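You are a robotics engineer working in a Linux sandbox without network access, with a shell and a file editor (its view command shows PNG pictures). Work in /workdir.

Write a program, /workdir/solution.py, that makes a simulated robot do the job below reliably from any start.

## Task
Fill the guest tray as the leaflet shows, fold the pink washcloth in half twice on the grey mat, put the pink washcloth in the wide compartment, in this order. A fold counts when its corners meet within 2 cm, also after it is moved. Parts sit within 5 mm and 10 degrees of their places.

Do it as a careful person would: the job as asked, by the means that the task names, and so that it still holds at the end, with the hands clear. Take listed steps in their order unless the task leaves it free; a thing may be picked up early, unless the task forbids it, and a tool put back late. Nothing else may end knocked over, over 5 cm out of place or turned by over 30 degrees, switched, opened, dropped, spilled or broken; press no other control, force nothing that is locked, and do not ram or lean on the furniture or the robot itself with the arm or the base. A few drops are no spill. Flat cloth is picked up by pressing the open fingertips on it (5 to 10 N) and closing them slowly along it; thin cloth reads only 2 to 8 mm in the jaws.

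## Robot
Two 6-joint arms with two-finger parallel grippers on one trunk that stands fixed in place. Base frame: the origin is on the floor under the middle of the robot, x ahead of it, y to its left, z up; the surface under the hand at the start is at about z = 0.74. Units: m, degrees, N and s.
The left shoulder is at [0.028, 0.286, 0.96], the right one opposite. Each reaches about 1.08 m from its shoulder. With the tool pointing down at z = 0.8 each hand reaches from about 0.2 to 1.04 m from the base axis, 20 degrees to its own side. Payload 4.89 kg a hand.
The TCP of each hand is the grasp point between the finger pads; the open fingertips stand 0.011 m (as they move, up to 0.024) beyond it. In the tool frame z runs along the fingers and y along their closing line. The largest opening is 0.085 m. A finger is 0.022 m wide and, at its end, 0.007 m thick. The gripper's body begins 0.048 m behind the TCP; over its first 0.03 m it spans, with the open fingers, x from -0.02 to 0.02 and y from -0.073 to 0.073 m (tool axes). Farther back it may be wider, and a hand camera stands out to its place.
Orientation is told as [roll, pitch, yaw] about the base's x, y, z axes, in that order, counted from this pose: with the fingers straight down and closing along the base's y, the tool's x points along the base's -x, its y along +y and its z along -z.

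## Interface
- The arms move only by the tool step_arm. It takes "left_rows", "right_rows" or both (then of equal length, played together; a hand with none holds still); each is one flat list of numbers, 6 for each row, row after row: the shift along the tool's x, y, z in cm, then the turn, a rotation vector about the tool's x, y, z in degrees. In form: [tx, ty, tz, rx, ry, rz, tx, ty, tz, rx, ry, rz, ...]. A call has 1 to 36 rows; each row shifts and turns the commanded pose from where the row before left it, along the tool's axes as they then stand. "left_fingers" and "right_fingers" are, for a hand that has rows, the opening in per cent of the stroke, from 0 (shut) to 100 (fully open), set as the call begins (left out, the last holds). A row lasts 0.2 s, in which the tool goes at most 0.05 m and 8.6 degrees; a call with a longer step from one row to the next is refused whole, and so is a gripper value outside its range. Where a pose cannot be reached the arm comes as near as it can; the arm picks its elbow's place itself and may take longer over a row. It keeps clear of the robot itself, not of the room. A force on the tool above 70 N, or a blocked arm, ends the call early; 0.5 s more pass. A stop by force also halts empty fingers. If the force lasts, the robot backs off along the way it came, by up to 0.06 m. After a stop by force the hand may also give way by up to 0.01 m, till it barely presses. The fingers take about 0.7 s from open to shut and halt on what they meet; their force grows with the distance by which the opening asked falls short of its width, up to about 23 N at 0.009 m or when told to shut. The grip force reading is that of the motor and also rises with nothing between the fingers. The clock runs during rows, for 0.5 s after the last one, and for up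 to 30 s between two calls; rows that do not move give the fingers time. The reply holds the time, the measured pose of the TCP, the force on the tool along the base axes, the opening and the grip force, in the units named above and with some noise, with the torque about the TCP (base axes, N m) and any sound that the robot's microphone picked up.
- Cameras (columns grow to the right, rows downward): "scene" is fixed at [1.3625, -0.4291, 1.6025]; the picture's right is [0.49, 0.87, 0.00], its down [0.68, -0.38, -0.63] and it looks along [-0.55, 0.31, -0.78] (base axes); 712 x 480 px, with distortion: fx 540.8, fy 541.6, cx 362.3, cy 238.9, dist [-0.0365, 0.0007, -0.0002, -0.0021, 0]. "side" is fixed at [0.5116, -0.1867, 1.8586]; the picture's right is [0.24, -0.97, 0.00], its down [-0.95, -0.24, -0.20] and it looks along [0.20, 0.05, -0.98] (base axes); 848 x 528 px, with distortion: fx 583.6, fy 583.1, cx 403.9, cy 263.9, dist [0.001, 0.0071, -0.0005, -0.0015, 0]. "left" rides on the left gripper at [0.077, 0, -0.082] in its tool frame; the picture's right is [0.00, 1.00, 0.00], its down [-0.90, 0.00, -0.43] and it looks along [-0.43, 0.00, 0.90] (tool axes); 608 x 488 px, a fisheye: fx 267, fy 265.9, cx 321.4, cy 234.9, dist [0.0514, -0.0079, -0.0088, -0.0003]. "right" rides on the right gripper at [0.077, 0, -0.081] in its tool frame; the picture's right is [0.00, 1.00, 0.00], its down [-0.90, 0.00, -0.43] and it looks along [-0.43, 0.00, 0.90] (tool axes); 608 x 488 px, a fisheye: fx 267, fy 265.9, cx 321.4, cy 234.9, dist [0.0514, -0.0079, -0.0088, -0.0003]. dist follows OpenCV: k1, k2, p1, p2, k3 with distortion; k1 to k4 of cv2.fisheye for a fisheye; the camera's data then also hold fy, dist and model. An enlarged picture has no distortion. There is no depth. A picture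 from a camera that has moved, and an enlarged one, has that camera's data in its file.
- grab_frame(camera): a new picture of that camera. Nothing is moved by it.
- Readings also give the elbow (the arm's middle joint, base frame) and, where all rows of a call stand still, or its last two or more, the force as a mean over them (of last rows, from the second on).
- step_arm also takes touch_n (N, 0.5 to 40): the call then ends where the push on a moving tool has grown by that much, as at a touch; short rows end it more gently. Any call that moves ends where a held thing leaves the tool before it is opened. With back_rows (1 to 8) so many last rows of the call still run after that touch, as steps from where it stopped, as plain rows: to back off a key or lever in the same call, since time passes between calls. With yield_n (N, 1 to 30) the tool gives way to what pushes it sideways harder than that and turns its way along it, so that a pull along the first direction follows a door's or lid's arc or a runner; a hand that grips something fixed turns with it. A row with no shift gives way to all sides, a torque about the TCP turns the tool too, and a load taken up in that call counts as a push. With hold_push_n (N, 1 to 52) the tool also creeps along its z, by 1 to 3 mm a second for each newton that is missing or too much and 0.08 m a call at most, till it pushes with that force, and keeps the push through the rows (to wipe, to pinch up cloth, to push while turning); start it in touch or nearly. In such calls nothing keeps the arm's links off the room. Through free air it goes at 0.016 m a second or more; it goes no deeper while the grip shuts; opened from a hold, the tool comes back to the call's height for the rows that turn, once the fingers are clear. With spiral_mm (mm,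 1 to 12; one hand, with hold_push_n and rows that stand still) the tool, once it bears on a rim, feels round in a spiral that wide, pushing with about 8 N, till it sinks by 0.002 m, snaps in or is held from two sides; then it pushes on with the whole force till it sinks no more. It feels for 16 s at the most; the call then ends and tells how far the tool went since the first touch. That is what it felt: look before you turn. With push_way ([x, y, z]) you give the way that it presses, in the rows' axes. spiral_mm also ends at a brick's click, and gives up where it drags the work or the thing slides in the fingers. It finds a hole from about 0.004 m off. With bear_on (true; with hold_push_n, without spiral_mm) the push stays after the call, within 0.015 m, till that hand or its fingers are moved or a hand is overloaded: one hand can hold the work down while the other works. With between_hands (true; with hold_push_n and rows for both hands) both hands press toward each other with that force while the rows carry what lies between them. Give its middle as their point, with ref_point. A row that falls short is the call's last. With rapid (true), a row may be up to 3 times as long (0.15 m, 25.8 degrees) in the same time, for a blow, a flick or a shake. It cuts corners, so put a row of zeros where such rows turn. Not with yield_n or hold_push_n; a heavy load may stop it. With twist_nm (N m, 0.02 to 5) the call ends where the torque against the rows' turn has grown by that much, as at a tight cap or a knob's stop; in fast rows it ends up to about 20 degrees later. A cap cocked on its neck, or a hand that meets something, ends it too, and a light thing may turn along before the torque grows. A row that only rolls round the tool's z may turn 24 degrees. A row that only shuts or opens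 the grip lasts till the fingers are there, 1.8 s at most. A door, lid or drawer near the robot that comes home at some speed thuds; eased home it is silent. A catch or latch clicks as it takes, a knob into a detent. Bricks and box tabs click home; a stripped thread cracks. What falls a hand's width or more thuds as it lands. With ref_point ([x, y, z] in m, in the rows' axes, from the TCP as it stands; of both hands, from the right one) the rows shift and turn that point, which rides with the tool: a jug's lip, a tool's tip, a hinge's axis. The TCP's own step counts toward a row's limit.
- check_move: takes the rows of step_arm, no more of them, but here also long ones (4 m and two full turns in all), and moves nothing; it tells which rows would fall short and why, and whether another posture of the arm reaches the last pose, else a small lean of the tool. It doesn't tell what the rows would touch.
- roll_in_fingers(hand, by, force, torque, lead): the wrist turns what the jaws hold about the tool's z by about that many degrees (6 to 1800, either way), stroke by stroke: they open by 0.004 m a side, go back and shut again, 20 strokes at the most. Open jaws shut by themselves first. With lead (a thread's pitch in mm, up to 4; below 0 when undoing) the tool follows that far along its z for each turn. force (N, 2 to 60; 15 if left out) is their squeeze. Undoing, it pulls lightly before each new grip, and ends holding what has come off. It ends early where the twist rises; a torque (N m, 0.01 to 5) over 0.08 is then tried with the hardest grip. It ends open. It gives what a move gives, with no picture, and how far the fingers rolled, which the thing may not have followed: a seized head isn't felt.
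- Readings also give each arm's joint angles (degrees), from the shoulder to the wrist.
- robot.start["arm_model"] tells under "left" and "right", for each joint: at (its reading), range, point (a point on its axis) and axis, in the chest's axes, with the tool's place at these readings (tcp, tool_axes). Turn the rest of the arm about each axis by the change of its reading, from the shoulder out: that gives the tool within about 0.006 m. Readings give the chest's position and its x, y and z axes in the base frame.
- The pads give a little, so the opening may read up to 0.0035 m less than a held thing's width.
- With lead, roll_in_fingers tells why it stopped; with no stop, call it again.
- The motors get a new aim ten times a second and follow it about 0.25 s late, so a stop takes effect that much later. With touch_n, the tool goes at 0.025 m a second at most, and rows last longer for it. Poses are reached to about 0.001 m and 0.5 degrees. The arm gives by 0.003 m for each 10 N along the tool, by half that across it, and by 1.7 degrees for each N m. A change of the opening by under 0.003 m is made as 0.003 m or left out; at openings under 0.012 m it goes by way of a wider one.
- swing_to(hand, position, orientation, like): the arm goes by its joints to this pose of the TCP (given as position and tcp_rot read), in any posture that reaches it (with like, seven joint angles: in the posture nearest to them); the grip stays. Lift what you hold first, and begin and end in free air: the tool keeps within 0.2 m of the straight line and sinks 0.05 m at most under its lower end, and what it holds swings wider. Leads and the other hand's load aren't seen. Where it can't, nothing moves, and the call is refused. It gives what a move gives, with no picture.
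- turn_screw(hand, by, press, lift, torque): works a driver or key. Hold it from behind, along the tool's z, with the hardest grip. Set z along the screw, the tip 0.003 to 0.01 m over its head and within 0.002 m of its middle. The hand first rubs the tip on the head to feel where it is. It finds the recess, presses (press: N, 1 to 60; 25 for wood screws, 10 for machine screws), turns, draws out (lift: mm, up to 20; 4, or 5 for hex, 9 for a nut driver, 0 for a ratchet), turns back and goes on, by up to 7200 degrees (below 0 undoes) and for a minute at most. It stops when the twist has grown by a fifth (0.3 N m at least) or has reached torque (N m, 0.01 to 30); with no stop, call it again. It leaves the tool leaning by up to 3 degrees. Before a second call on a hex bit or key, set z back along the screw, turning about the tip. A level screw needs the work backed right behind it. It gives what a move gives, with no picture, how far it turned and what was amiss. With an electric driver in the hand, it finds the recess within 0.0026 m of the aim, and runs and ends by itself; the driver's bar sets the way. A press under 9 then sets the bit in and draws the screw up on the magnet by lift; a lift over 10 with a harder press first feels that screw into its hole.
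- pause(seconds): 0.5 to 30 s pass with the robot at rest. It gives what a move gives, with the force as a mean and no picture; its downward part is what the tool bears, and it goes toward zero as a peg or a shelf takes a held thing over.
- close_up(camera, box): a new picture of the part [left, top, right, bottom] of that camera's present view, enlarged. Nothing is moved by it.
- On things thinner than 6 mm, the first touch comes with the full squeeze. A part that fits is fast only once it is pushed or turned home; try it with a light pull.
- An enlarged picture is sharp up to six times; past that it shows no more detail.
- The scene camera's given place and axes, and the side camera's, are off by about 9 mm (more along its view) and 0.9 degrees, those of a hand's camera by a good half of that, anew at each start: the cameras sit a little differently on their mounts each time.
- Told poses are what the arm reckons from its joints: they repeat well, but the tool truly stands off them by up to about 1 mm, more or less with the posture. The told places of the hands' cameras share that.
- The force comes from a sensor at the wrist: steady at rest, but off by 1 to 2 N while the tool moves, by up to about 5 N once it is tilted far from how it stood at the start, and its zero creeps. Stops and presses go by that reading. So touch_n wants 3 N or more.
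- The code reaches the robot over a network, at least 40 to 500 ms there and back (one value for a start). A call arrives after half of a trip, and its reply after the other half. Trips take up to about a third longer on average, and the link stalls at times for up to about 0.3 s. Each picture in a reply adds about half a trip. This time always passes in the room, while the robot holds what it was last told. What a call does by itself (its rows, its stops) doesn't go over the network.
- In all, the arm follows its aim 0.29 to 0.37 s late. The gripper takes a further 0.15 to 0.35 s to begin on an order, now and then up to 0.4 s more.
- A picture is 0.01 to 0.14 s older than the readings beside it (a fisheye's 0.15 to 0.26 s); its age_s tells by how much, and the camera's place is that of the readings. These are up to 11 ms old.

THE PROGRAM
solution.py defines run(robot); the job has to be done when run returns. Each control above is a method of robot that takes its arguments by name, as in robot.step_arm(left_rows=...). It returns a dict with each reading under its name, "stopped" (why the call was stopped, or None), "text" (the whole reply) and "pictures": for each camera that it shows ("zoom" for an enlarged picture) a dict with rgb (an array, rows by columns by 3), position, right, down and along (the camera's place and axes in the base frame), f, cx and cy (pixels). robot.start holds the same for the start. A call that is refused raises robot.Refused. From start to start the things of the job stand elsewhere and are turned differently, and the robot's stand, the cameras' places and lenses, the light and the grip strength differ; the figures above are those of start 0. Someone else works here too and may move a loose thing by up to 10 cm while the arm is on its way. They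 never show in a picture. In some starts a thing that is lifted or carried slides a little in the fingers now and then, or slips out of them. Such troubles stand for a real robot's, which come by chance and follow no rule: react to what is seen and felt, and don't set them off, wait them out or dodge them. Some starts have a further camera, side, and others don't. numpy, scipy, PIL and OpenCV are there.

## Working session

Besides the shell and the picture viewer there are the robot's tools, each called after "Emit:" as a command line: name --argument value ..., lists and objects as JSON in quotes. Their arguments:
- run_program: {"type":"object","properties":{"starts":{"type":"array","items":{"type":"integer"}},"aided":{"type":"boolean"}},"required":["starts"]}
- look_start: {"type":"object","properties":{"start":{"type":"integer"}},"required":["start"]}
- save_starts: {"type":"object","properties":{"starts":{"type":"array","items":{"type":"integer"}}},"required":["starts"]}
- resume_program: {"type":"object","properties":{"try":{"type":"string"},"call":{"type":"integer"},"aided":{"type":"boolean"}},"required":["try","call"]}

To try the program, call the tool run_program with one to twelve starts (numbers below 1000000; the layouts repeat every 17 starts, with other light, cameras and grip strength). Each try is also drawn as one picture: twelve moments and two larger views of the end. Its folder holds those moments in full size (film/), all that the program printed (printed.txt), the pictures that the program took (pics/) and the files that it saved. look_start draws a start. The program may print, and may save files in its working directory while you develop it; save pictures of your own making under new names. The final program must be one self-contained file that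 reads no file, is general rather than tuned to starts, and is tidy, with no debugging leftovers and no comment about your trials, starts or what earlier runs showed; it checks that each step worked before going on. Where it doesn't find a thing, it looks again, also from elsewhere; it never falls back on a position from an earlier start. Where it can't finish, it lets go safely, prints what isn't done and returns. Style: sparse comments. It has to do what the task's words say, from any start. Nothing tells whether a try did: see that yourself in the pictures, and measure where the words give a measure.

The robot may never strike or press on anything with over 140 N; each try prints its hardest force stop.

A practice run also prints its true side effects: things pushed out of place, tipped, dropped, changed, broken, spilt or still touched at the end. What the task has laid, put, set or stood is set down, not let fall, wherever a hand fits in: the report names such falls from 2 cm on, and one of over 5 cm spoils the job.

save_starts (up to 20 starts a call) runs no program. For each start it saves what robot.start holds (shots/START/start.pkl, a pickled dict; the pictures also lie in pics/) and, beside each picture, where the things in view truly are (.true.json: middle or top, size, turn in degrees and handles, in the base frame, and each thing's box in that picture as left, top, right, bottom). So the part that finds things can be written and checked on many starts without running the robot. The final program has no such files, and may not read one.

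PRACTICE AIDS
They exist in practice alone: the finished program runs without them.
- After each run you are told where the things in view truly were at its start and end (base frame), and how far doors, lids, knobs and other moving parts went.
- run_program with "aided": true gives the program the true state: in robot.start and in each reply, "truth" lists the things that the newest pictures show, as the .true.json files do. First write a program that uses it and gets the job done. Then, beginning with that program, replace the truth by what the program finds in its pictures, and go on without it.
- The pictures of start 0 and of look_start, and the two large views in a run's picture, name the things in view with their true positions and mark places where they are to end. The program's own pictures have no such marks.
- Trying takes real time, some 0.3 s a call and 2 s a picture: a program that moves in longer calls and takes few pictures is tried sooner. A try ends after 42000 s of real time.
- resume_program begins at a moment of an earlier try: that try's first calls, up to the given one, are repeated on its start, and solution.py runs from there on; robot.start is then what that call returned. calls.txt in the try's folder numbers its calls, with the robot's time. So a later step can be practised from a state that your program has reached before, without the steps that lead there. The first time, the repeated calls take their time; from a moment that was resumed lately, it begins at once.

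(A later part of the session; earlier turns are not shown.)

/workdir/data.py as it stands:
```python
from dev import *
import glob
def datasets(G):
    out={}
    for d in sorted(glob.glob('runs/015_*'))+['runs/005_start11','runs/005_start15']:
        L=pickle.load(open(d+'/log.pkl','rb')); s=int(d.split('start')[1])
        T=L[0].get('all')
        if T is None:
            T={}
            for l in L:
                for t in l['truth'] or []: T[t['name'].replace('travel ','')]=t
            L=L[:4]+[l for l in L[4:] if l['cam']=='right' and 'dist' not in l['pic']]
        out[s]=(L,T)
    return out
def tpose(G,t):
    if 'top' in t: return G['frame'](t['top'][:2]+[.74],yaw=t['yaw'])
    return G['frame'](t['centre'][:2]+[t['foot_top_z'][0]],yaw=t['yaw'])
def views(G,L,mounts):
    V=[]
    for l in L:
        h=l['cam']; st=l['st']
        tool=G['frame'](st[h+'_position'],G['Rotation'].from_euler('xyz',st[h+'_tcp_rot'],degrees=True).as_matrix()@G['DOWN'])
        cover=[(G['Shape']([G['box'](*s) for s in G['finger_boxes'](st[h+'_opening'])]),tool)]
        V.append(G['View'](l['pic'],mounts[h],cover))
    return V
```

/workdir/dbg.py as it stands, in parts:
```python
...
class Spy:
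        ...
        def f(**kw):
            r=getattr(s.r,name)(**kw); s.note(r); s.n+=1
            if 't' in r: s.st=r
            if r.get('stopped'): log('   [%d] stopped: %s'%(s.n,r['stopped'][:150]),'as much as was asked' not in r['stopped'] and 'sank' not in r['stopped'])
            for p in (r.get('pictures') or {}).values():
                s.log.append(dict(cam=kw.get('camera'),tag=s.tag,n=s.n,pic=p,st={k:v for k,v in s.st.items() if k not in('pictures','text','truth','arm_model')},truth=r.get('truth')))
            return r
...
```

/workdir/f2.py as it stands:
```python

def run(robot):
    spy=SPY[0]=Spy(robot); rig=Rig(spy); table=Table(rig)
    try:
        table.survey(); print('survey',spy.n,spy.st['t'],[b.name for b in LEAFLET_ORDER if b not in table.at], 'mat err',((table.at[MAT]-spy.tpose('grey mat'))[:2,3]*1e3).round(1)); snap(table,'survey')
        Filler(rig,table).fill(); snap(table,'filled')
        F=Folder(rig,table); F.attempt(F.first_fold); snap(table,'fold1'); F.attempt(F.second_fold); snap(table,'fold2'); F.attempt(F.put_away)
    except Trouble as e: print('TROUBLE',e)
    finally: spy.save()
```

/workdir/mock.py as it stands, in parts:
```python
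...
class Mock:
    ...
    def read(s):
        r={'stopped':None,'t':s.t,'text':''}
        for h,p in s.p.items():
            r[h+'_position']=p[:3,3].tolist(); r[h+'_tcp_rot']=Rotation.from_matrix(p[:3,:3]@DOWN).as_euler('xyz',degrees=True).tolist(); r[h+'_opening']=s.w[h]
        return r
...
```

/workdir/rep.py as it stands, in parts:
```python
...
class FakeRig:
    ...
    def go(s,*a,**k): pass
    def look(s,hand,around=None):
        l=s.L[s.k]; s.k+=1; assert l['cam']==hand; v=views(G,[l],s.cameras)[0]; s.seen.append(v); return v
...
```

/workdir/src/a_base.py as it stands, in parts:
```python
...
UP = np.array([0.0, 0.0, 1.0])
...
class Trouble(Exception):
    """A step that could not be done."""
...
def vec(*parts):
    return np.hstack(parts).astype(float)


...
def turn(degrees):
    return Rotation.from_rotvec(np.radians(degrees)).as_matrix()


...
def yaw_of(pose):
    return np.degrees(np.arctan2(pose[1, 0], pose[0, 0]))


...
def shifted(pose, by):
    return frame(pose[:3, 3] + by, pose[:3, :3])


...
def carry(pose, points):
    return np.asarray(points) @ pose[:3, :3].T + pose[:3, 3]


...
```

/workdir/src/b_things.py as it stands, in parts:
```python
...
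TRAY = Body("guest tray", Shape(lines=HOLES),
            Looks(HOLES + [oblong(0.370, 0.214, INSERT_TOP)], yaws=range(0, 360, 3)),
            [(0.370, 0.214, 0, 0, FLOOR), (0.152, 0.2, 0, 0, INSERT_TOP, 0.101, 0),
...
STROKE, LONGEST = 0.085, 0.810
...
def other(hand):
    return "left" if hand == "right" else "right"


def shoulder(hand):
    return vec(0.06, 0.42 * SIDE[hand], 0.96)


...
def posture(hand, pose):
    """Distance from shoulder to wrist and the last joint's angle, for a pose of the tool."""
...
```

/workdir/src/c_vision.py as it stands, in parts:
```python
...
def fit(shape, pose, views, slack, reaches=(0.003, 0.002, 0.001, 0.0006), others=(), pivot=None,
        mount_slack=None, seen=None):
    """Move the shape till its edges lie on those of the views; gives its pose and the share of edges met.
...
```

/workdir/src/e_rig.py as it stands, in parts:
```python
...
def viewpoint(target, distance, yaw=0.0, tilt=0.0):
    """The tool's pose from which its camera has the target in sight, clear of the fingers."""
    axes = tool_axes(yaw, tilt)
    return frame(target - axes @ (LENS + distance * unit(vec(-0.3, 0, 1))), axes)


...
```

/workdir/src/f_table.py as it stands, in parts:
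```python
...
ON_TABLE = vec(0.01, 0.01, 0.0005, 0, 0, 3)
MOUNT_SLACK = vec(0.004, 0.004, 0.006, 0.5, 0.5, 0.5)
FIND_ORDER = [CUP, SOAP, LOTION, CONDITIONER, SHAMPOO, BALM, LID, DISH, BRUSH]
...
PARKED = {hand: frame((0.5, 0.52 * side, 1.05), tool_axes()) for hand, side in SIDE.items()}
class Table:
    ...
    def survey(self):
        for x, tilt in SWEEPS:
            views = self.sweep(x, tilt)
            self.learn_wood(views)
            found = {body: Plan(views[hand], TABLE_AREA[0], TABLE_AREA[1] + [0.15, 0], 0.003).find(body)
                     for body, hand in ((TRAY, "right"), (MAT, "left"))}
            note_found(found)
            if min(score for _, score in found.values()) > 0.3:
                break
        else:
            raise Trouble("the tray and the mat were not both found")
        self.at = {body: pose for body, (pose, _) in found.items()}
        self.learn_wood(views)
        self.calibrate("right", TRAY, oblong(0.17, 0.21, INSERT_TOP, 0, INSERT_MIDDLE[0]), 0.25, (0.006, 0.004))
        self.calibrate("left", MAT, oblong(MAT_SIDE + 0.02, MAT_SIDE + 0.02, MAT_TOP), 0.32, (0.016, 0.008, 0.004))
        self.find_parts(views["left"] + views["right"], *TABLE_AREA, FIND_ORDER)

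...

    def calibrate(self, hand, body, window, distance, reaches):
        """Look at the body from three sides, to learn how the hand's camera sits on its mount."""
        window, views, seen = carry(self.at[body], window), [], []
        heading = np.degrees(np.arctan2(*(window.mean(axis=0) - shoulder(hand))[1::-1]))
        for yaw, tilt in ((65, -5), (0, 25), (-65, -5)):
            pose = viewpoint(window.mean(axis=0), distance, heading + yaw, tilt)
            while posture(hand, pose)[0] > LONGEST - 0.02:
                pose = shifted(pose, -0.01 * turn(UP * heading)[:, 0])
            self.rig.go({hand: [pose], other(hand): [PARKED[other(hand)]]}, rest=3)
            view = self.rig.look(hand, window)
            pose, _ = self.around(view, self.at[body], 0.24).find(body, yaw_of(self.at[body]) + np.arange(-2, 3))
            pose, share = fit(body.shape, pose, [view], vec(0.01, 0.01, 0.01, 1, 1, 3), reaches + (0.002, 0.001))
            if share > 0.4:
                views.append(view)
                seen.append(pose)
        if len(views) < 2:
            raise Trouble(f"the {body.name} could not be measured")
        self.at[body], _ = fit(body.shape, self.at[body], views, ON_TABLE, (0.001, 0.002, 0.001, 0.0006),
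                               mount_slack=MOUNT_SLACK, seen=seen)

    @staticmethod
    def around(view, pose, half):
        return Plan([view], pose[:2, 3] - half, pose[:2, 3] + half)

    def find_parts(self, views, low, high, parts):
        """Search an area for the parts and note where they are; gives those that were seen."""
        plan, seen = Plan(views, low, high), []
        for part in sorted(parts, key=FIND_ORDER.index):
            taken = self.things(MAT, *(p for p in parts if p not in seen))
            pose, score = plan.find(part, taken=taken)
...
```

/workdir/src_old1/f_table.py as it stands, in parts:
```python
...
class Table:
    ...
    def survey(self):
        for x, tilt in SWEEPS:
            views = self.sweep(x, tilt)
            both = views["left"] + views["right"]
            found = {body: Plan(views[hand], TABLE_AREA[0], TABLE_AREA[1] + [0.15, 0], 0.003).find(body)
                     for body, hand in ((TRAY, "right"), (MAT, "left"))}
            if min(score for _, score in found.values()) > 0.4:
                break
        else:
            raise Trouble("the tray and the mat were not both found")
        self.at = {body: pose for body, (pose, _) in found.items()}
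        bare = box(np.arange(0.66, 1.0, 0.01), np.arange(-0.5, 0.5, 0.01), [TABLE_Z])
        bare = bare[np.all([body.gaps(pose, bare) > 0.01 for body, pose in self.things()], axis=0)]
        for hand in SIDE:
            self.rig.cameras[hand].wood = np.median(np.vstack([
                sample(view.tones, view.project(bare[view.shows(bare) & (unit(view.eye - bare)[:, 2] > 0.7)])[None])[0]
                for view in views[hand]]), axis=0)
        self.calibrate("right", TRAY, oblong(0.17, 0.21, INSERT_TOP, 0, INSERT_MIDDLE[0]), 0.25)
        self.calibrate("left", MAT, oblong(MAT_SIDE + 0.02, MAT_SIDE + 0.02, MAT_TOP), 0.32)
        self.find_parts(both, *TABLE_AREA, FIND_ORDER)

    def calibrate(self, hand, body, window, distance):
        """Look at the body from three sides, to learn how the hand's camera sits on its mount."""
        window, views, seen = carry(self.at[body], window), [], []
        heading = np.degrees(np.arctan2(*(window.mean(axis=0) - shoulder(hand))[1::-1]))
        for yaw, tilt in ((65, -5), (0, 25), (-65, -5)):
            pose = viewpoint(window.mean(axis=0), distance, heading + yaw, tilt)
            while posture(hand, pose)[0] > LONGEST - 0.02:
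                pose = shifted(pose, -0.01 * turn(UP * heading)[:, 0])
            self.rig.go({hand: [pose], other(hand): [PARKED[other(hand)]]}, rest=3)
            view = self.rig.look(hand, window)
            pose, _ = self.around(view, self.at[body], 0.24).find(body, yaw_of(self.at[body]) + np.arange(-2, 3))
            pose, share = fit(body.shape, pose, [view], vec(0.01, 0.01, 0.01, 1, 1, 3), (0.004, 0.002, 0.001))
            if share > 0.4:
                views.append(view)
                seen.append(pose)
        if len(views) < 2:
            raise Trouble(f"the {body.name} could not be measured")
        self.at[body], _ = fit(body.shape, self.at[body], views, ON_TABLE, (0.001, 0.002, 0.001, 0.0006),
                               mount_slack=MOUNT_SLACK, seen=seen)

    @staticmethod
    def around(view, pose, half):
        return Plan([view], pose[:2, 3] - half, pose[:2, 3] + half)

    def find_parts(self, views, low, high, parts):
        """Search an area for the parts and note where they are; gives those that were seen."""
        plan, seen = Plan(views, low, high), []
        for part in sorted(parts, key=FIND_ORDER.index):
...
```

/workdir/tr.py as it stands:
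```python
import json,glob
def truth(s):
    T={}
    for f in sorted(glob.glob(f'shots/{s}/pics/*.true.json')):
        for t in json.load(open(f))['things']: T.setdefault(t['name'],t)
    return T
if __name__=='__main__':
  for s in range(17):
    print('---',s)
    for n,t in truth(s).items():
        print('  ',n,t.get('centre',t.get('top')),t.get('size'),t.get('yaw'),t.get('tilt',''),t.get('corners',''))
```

View /workdir/v/s.png

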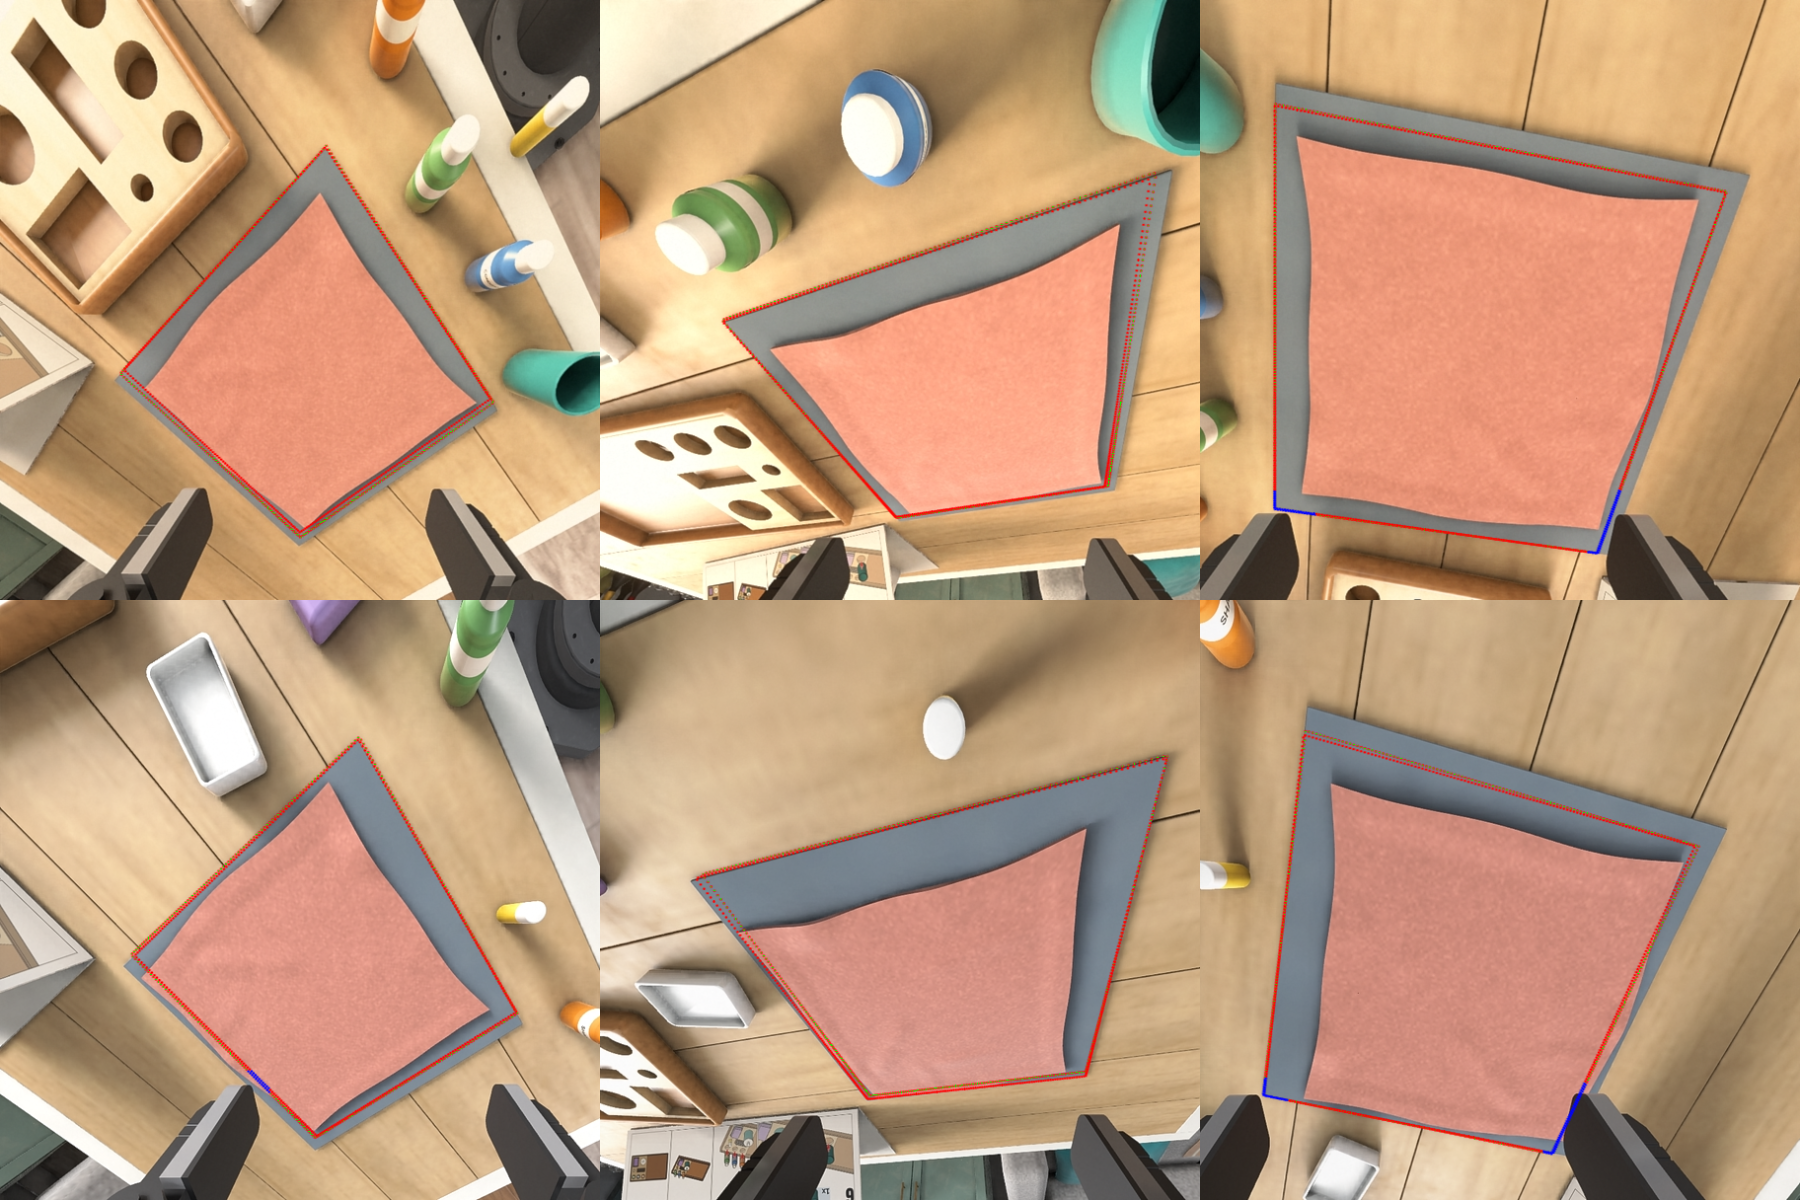

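```bash
cd /workdir && python3 - <<'E'
from tr import truth
import numpy as np
S={}
for s in range(17):
    T=truth(s); m=T['grey mat']; c=np.array(T['pink washcloth']['own_corners'])
    print(s,m['size'],m['yaw'],np.linalg.norm(c-np.roll(c,1,0),axis=1).round(3),((c[:,:2]-m['top'][:2])*1e3).round().astype(int).tolist())
    for k,t in T.items(): S.setdefault(k,set()).add(tuple(t.get('size',())))
for k,v in S.items():
    if 'cloth' not in k and 'mat' not in k: print(k,v)
E
```

```text
0 [0.308, 0.308] -90.0 [0.263 0.26  0.262 0.26 ] [[-148, 116], [-132, -144], [130, -132], [115, 128]]
1 [0.308, 0.308] -90.0 [0.262 0.259 0.263 0.26 ] [[-129, 121], [-129, -138], [134, -141], [133, 119]]
2 [0.308, 0.308] -90.0 [0.262 0.259 0.263 0.26 ] [[-132, 139], [-124, -120], [139, -115], [130, 145]]
3 [0.308, 0.308] -90.0 [0.263 0.26  0.263 0.26 ] [[-139, 128], [-129, -132], [134, -126], [124, 134]]
4 [0.308, 0.308] -90.0 [0.263 0.26  0.263 0.26 ] [[-139, 128], [-129, -132], [134, -126], [124, 134]]
5 [0.308, 0.308] -90.0 [0.263 0.26  0.262 0.26 ] [[-131, 114], [-119, -146], [143, -138], [132, 122]]
6 [0.308, 0.308] -90.0 [0.263 0.26  0.263 0.26 ] [[-139, 128], [-129, -132], [134, -126], [124, 134]]
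7 [0.308, 0.308] -90.0 [0.263 0.26  0.262 0.26 ] [[-143, 116], [-131, -144], [131, -136], [120, 124]]
8 [0.308, 0.308] -90.0 [0.262 0.259 0.263 0.26 ] [[-140, 117], [-134, -142], [129, -139], [122, 121]]
9 [0.308, 0.308] -90.0 [0.263 0.26  0.263 0.26 ] [[-139, 128], [-129, -132], [134, -126], [124, 134]]
10 [0.308, 0.308] -90.0 [0.262 0.26  0.262 0.26 ] [[-136, 130], [-118, -129], [144, -114], [126, 145]]
11 [0.308, 0.308] -90.0 [0.262 0.26  0.263 0.259] [[-133, 140], [-125, -120], [138, -115], [129, 144]]
12 [0.308, 0.308] -90.0 [0.263 0.26  0.263 0.26 ] [[-139, 128], [-129, -132], [134, -126], [124, 134]]
13 [0.308, 0.308] -90.0 [0.263 0.26  0.263 0.26 ] [[-139, 128], [-129, -132], [134, -126], [124, 134]]
14 [0.308, 0.308] -90.0 [0.262 0.259 0.263 0.259] [[-128, 142], [-116, -117], [147, -108], [134, 151]]
15 [0.308, 0.308] -90.0 [0.262 0.259 0.262 0.26 ] [[-131, 114], [-116, -145], [146, -134], [131, 126]]
16 [0.308, 0.308] -90.0 [0.262 0.259 0.263 0.26 ] [[-131, 120], [-123, -139], [140, -134], [131, 126]]
guest tray {(0.37, 0.214, 0.028)}
travel shampoo bottle {(0.03, 0.03, 0.082)}
travel conditioner bottle {(0.03, 0.03, 0.082)}
travel lotion bottle {(0.03, 0.03, 0.082)}
nail brush {(0.08, 0.028, 0.028)}
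lip balm {(0.017, 0.017, 0.056)}
rinsing cup {(0.055, 0.054, 0.075)}
soap dish {(0.054, 0.076, 0.022)}
guest soap {(0.042, 0.064, 0.022)}
cup lid {(0.056, 0.056, 0.027)}
wide compartment {(0.198, 0.194)}
```

```bash
cd /workdir && python3 - <<'E'
s=open('src/f_table.py').read()
a=s.index("    def calibrate("); b=s.index("    @staticmethod\n    def around")
s=s[:a]+'''    def calibrate(self, hand, body, window, distance):
        """Look at the body from three sides, to learn how the hand's camera sits on its mount."""
        window, views = carry(self.at[body], window), []
        heading = np.degrees(np.arctan2(*(window.mean(axis=0) - shoulder(hand))[1::-1]))
        for yaw, tilt in ((65, -5), (0, 25), (-65, -5)):
            pose = viewpoint(window.mean(axis=0), distance, heading + yaw, tilt)
            while posture(hand, pose)[0] > LONGEST - 0.02:
                pose = shifted(pose, -0.01 * turn(UP * heading)[:, 0])
            self.rig.go({hand: [pose], other(hand): [PARKED[other(hand)]]}, rest=3)
            views.append(self.rig.look(hand, window))

        def find(depth):
            self.rig.cameras[hand].mount[2] = depth
            return [self.around(view, self.at[body], 0.24).find(body, yaw_of(self.at[body]) + np.arange(-2, 3))
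                    for view in views]

        depth = max(np.arange(-0.024, 0.025, 0.008), key=lambda depth: sum(score for _, score in find(depth)))
        fits = [(view, *fit(body.shape, pose, [view], vec(0.01, 0.01, 0.01, 1, 1, 3), (0.008, 0.004, 0.002, 0.001)))
                for view, (pose, _) in zip(views, find(depth))]
        good = [(view, pose) for view, pose, share in fits if share > max(0.4, 0.75 * max(f[2] for f in fits))]
        if len(good) < 2:
            raise Trouble(f"the {body.name} could not be measured")
        views, seen = zip(*good)
        self.at[body], _ = fit(body.shape, self.at[body], views, ON_TABLE, (0.001, 0.002, 0.001, 0.0006),
                               mount_slack=MOUNT_SLACK, seen=seen)

'''+s[b:]
s=s.replace("INSERT_MIDDLE[0]), 0.25, (0.006, 0.004))","INSERT_MIDDLE[0]), 0.25)").replace("MAT_TOP), 0.32, (0.016, 0.008, 0.004))","MAT_TOP), 0.32)")
s=s.replace("if min(score for _, score in found.values()) > 0.3:","if all(score > body.looks.least for body, (_, score) in found.items()):")
s=s.replace("MOUNT_SLACK = vec(0.004, 0.004, 0.006,","MOUNT_SLACK = vec(0.004, 0.004, 0.008,")
open('src/f_table.py','w').write(s)
s=open('src/b_things.py').read()
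s=s.replace("yaws=range(0, 360, 3)),","yaws=range(0, 360, 3), least=0.4),")
open('src/b_things.py','w').write(s)
E
python3 rep.py
```

```text
start34 (0.77) (0.62) 0.77 0.83 0.82 0.76| 0.99 0.99 0.99 1.00| tray [-0.8  0.2] mat [-0.5  0.7] [-3.9, -0.2, -6.2, -0.4, 0.0, -0.3] miss []
start35 (0.74) (0.55) 0.89 0.98 0.93 0.94| 1.00 0.99 0.99 1.00| tray [0.5 1.3] mat [ 0.8 -0. ] [-3.5, 3.9, -3.7, -0.3, 0.1, -0.1] miss []
start36 (0.72) (0.52) 0.94 0.99 0.99 0.98| 0.99 0.98 0.99 1.00| tray [-0.3  0.2] mat [0.  0.5] [2.7, 5.0, 0.2, -1.3, -0.3, -0.3] miss []
start44 (0.79) (0.40) 0.99 1.00 0.98 0.99| 1.00 0.95 0.99 0.98| tray [ 0.3 -0. ] mat [-0.2 -0. ] [-2.1, -0.1, -7.8, -0.1, -0.2, -0.1] miss []
start37 (0.74) (0.71) 0.65 0.81 0.67 0.76| 1.00 0.98 1.00 0.99| tray [-0.3 -1.1] mat [1.2 0.8] [2.9, -1.2, 1.6, -0.0, 0.1, 0.2] miss []
start38 (0.78) (0.47) 0.81 0.99 0.95 0.97| 1.00 0.98 1.00 1.00| tray [-0.1  0.5] mat [-0.1  0.3] [4.4, 2.8, 0.8, -0.0, -0.2, 0.3] miss []
start39 (0.64) (0.35) 0.92 0.92 0.87 0.86| 1.00 0.99 0.99 0.99| tray [-0.1 -0.6] mat [-1.1  0.3] [0.1, 2.8, -8.5, -0.1, -0.2, 0.1] miss []
start46 (0.77) (0.72) 0.98 0.99 0.89 0.96| 0.99 1.00 0.99 1.00| tray [-0.1  0.5] mat [-0.5 -0.2] [6.2, 1.4, 0.2, 0.0, 0.1, 0.3] miss []
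start47 (0.77) (0.53) 0.98 0.98 0.92 0.95| 1.00 0.99 0.98 0.99| tray [ 0.8 -0.6] mat [-0.2 -0.1] [1.0, -0.7, 12.2, -0.0, -0.3, -0.3] miss []
start49 (0.71) (0.39) 0.74 0.73 0.63 0.66| 0.99 0.97 0.99 0.90| tray [ 0.3 -0.1] mat [-0.4  1. ] [-0.4, 1.0, 15.3, -0.2, -0.1, 0.1] miss []
start50 (0.68) (0.43) 0.83 0.83 0.72 0.80| 1.00 1.00 0.99 0.99| tray [-0.3  0.5] mat [1.1 0.1] [-0.5, 1.0, -12.0, -0.1, 0.1, -0.3] miss []
start51 (0.77) (0.61) 1.00 1.00 0.96 0.98| 1.00 1.00 0.99 1.00| tray [0.2 0.4] mat [0.3 0.3] [-2.5, -3.1, -2.9, -0.2, -0.2, -0.2] miss []
```

```bash
cd /workdir; (sed -n 2,62p runs/024_start39/notes.txt; echo; sed -n 2,22p runs/024_start47/notes.txt; echo; sed -n 2,12p runs/024_start37/notes.txt; grep balm runs/024_start37/notes.txt; echo; grep -A14 "cup at" runs/024_start49/notes.txt) | sed 's/lean 0.0\/0 z 0.74//; s/stopped in row//; s/(right hand): the force on the tool changed.*/touch/; s/(right hand)://; s/; the commanded.*//' | cut -c1-100
```

```text
[20] t45 brush review 0.007 err  6.0 -1.1 -0.2 yaw -5.6 
[24] t50 brush at 0.680 err  5.2 -1.8  0.9 yaw -0.7 
[26] t53 brush gripped 0.023 
[29] t60 brush held 0.697 err  0.7  5.2  1.4 yaw 0.5 lean 0.2/0 z 0.844
[31] t63 brush held 0.674 err  0.3  5.2  1.6 yaw -0.7 lean 0.6/0 z 0.764
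[31] t63 tray tray 0.881 err  0.1 -0.4 -0.2 yaw 0.2 
   [33] stopped:  4 touch
[33] t66 brush down 0.015 
[34] t83 brush spiral 0.009 
[36] t86 brush held 0.608 err  0.2  1.1  4.1 yaw -0.7 lean 3.5/10 z 0.835
[38] t89 brush held 0.750 err  0.9  0.0  4.2 yaw -0.7 lean 1.4/6 z 0.839
   [40] stopped:  5 touch
[44] t99 brush review 0.007 err  1.3  4.7 -0.1 yaw 3.1 
[48] t105 brush at 0.650 err  0.4  5.0  1.1 yaw -0.2 
[50] t107 brush gripped 0.023 
[53] t112 brush held 0.741 err  0.2  5.0  1.3 yaw -0.4 lean 0.5/0 z 0.844
[55] t115 brush held 0.706 err -0.3 -0.1  1.6 yaw -0.0 lean 2.2/0 z 0.764
[55] t115 tray tray 0.209 err -4.6  1.8 -0.4 yaw 0.3 
[57] t118 brush held 0.806 err  0.7 -0.1  0.6 yaw 0.0 lean 1.4/3 z 0.843
[59] t121 brush held 0.748 err  0.1 -1.0  1.7 yaw -0.1 lean 1.3/1 z 0.764
[59] t121 tray tray 0.120 err -5.0  2.6 -0.3 yaw 0.1 
[61] t123 brush held 0.839 err  0.3 -0.2  1.6 yaw -0.5 lean 0.3/0 z 0.844
[63] t126 brush held 0.715 err -0.1 -0.2  2.0 yaw -0.0 lean 0.5/0 z 0.764
[63] t126 tray tray 0.208 err -4.3  1.8 -0.4 yaw 0.4 
[65] t128 brush held 0.792 err -0.1 -0.2  2.0 yaw -0.4 lean 0.4/1 z 0.844
[67] t132 brush held 0.865 err  0.0 -0.6  2.4 yaw -0.1 lean 0.3/1 z 0.842
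   [69] stopped:  8 touch
[73] t142 brush review 0.005 err  1.1  4.4 -0.1 yaw 3.5 
[77] t148 brush at 0.619 err  0.9  5.2  0.7 yaw 0.1 
[79] t150 brush gripped 0.023 
[82] t156 brush held 0.667 err  0.3  5.4  1.1 yaw 0.1 lean 0.1/0 z 0.845
[84] t158 brush held 0.629 err  0.9  5.8  0.6 yaw -0.1 lean 0.7/0 z 0.765
[84] t158 tray tray 0.896 err  0.7  0.2 -0.4 yaw -0.4 
   [86] stopped:  4 touch
[86] t161 brush down 0.015 
[87] t178 brush spiral 0.009 
[89] t181 brush held 0.634 err  0.6  7.1  5.5 yaw -0.0 lean 1.1/10 z 0.835
[91] t184 brush held 0.637 err  1.3  7.0  5.5 yaw -0.3 lean 0.2/9 z 0.834
   [93] stopped:  3 touch
[97] t194 brush review 0.001 err  0.6  4.1 -0.1 yaw -2.6 
[101] t199 brush at 0.780 err  0.1 -0.1  0.7 yaw -0.0 
[103] t202 brush gripped 0.023 
[106] t207 brush held 0.707 err  0.3 -0.1  0.9 yaw -0.0 lean 0.2/0 z 0.845
[108] t210 brush held 0.752 err -0.5 -0.8  1.7 yaw 0.2 lean 0.1/0 z 0.765
[108] t210 tray tray 0.704 err -0.5  0.3 -0.4 yaw 0.0 
   [110] stopped:  11 touch
[110] t214 brush down 0.002 
[113] t218 brush seated 0.667 err  1.3 -0.2  0.3 yaw -0.1 lean 3.8/0 z 0.746
[115] t222 dish review 0.003 err -0.3 -1.1  0.0 yaw -0.4 
[119] t228 dish at 0.768 err  0.5 -0.5 -0.4 yaw -0.2 
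[121] t231 dish gripped 0.054 
[124] t236 dish held 0.579 err -0.8 -1.1  0.5 yaw -0.7 lean 0.1/0 z 0.845
[126] t239 dish held 0.672 err -0.5 -0.3  0.6 yaw -0.8 lean 0.4/0 z 0.765
[126] t239 tray tray 0.636 err -1.1  0.9 -0.4 yaw 0.4 
   [128] stopped:  5 touch
[128] t241 dish down 0.014 
   [129] stopped:  3  it sank and bears again, or is held from two sides
[129] t246 dish spiral 0.000 
[132] t250 dish seated 0.603 err -0.5  2.2  0.1 yaw 0.3 lean 0.3/0 z 0.746
[134] t253 soap review 0.000 err -0.2 -0.9 -0.1 yaw -0.3 
[138] t258 soap at 0.995 err  0.4 -0.8 -0.6 yaw 0.2 

[20] t44 brush review 0.005 err  5.0 -1.1 -0.2 yaw 0.7 
[24] t49 brush at 0.730 err  5.3 -0.9  0.5 yaw 0.6 
[26] t52 brush gripped 0.023 
[29] t58 brush held 0.554 err  0.5  5.0 -0.5 yaw 0.7 lean 0.7/0 z 0.844
[31] t61 brush held 0.642 err  0.1  3.6 -2.4 yaw 0.7 lean 4.6/0 z 0.766
[31] t61 tray tray 0.930 err  0.4 -0.6 -1.0 yaw 0.8 
   [33] stopped:  4 touch
[33] t64 brush down 0.016 
[34] t81 brush spiral 0.014 
[36] t83 brush held 0.681 err -0.4 -0.4 -0.3 yaw 0.1 lean 1.2/3 z 0.843
[38] t86 brush held 0.761 err -0.2 -0.5  0.3 yaw 0.2 lean 0.2/2 z 0.763
[38] t86 tray tray 1.000 err  0.6 -0.8 -0.9 yaw 0.8 
   [40] stopped:  11 touch
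[40] t90 brush down 0.002 
[43] t94 brush seated 0.690 err -0.1 -1.5  0.6 yaw 0.6 lean 1.2/0 z 0.746
[45] t99 dish review 0.001 err -0.9 -1.4 -0.2 yaw 0.4 
[49] t103 dish at 0.635 err -1.1  1.5 -0.3 yaw 0.5 
[51] t106 dish gripped 0.054 
[54] t111 dish held 0.597 err  0.2 -0.6 -0.5 yaw 0.1 lean 1.3/0 z 0.846
[56] t114 dish held 0.593 err  0.5 -0.0 -1.1 yaw 0.7 lean 2.1/1 z 0.765
[56] t114 tray tray 0.987 err  1.2 -1.1 -1.0 yaw 0.7 

[20] t47 brush review 0.006 err  5.4 -2.2  0.0 yaw -1.6 
[24] t52 brush at 0.580 err  5.5 -0.7  1.5 yaw -0.5 
[26] t55 brush gripped 0.023 
[29] t62 brush held 0.549 err  0.4 -4.9  1.2 yaw -0.0 lean 1.1/0 z 0.845
[29] t62 brush held 0.596 err  1.6 -20.3 13.5 yaw -0.1 lean 22.2/0 z 0.845
[31] t66 brush held 0.701 err  0.0  0.7  1.3 yaw 0.0 lean 1.0/1 z 0.764
[31] t66 tray tray 0.953 err  0.3 -0.7  0.5 yaw -0.1 
   [33] stopped:  5 touch
[33] t69 brush down 0.014 
   [34] stopped:  3  it sank and bears again, or is held from two sides
[34] t75 brush spiral 0.001 
[75] t143 balm review 0.001 err  0.3 -0.9  0.1 
[79] t149 balm at 0.944 err -0.0  0.2  0.8 
[81] t152 balm gripped 0.017 
[84] t158 balm held 0.943 err -0.1 -0.3  0.7 lean 0.6/0 z 0.844
[86] t161 balm held 0.956 err -0.3  0.1  0.4 lean 1.0/1 z 0.765
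[88] t164 balm down 0.015 
[89] t168 balm spiral 0.001 
[92] t173 balm seated 0.722 err -0.8 -0.1  1.1 lean 0.6/0 z 0.746

[107] t190 cup at 0.670 err -0.3  0.4 -1.2 
[109] t193 cup gripped 0.054 
[112] t199 cup held 0.454 err  0.1  0.4 -1.1 lean 0.4/0 z 0.845
[112] t199 cup held 0.591 err -6.4  0.8 11.5 lean 20.5/0 z 0.845
[114] t203 cup held 0.415 err -11.4  1.2 12.1 lean 1.3/21 z 0.75
[114] t203 cup held 0.551 err -6.2  0.7 -0.3 lean 22.8/21 z 0.75
[114] t203 tray tray 0.983 err  0.5 -0.4 -0.9 yaw 0.5 
   [116] stopped:  4 touch
[116] t208 cup down 0.013 
   [117] stopped:  3  it sank and bears again, or is held from two sides
[117] t218 cup spiral 0.007 
[119] t221 cup held 0.459 err -2.4 -0.3 -3.6 lean 1.6/43 z 0.834
[119] t221 cup held 0.607 err  0.3 -0.2  9.0 lean 22.8/43 z 0.834
[121] t225 cup held 0.364 err  4.6 -0.6  5.6 lean 1.6/21 z 0.747
[121] t225 cup held 0.631 err -7.3  2.1 11.9 lean 3.9/21 z 0.747
```

```bash
cd /workdir && ls && wc -l src/*.py dbg.py f2.py
```

```text
c1.py
c2.py
c3.py
c4.py
c5.py
c6.py
c7.py
c8.py
cal.pkl
cal2.pkl
cal7.npy
cal7b.npy
cal7c.npy
cam0.py
clib.py
data.py
dbg.py
dev.py
e1.py
e2.py
e3.py
e4.py
e5.py
f1.py
f2.py
last.sh
lib0.py
m1.py
m2.py
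m3.py
m4.py
mk.sh
mock.py
mont.py
ov.py
paint.pkl
pics
rep.py
runs
sheet.py
shots
solution.py
src
src_old1
start0
t1.py
t10.py
t11.py
t12.py
t13.py
t2.py
t3.py
t4.py
t5.py
t6.py
t7.py
t8.py
t9.py
tr.py
v
x1.py
x2.py
x3.py
xlib.py
  161 src/a_base.py
  205 src/b_things.py
  147 src/c_vision.py
   69 src/d_finding.py
  120 src/e_rig.py
  207 src/f_table.py
  257 src/g_parts.py
  233 src/h_cloth.py
   75 dbg.py
    9 f2.py
 1483 total
```

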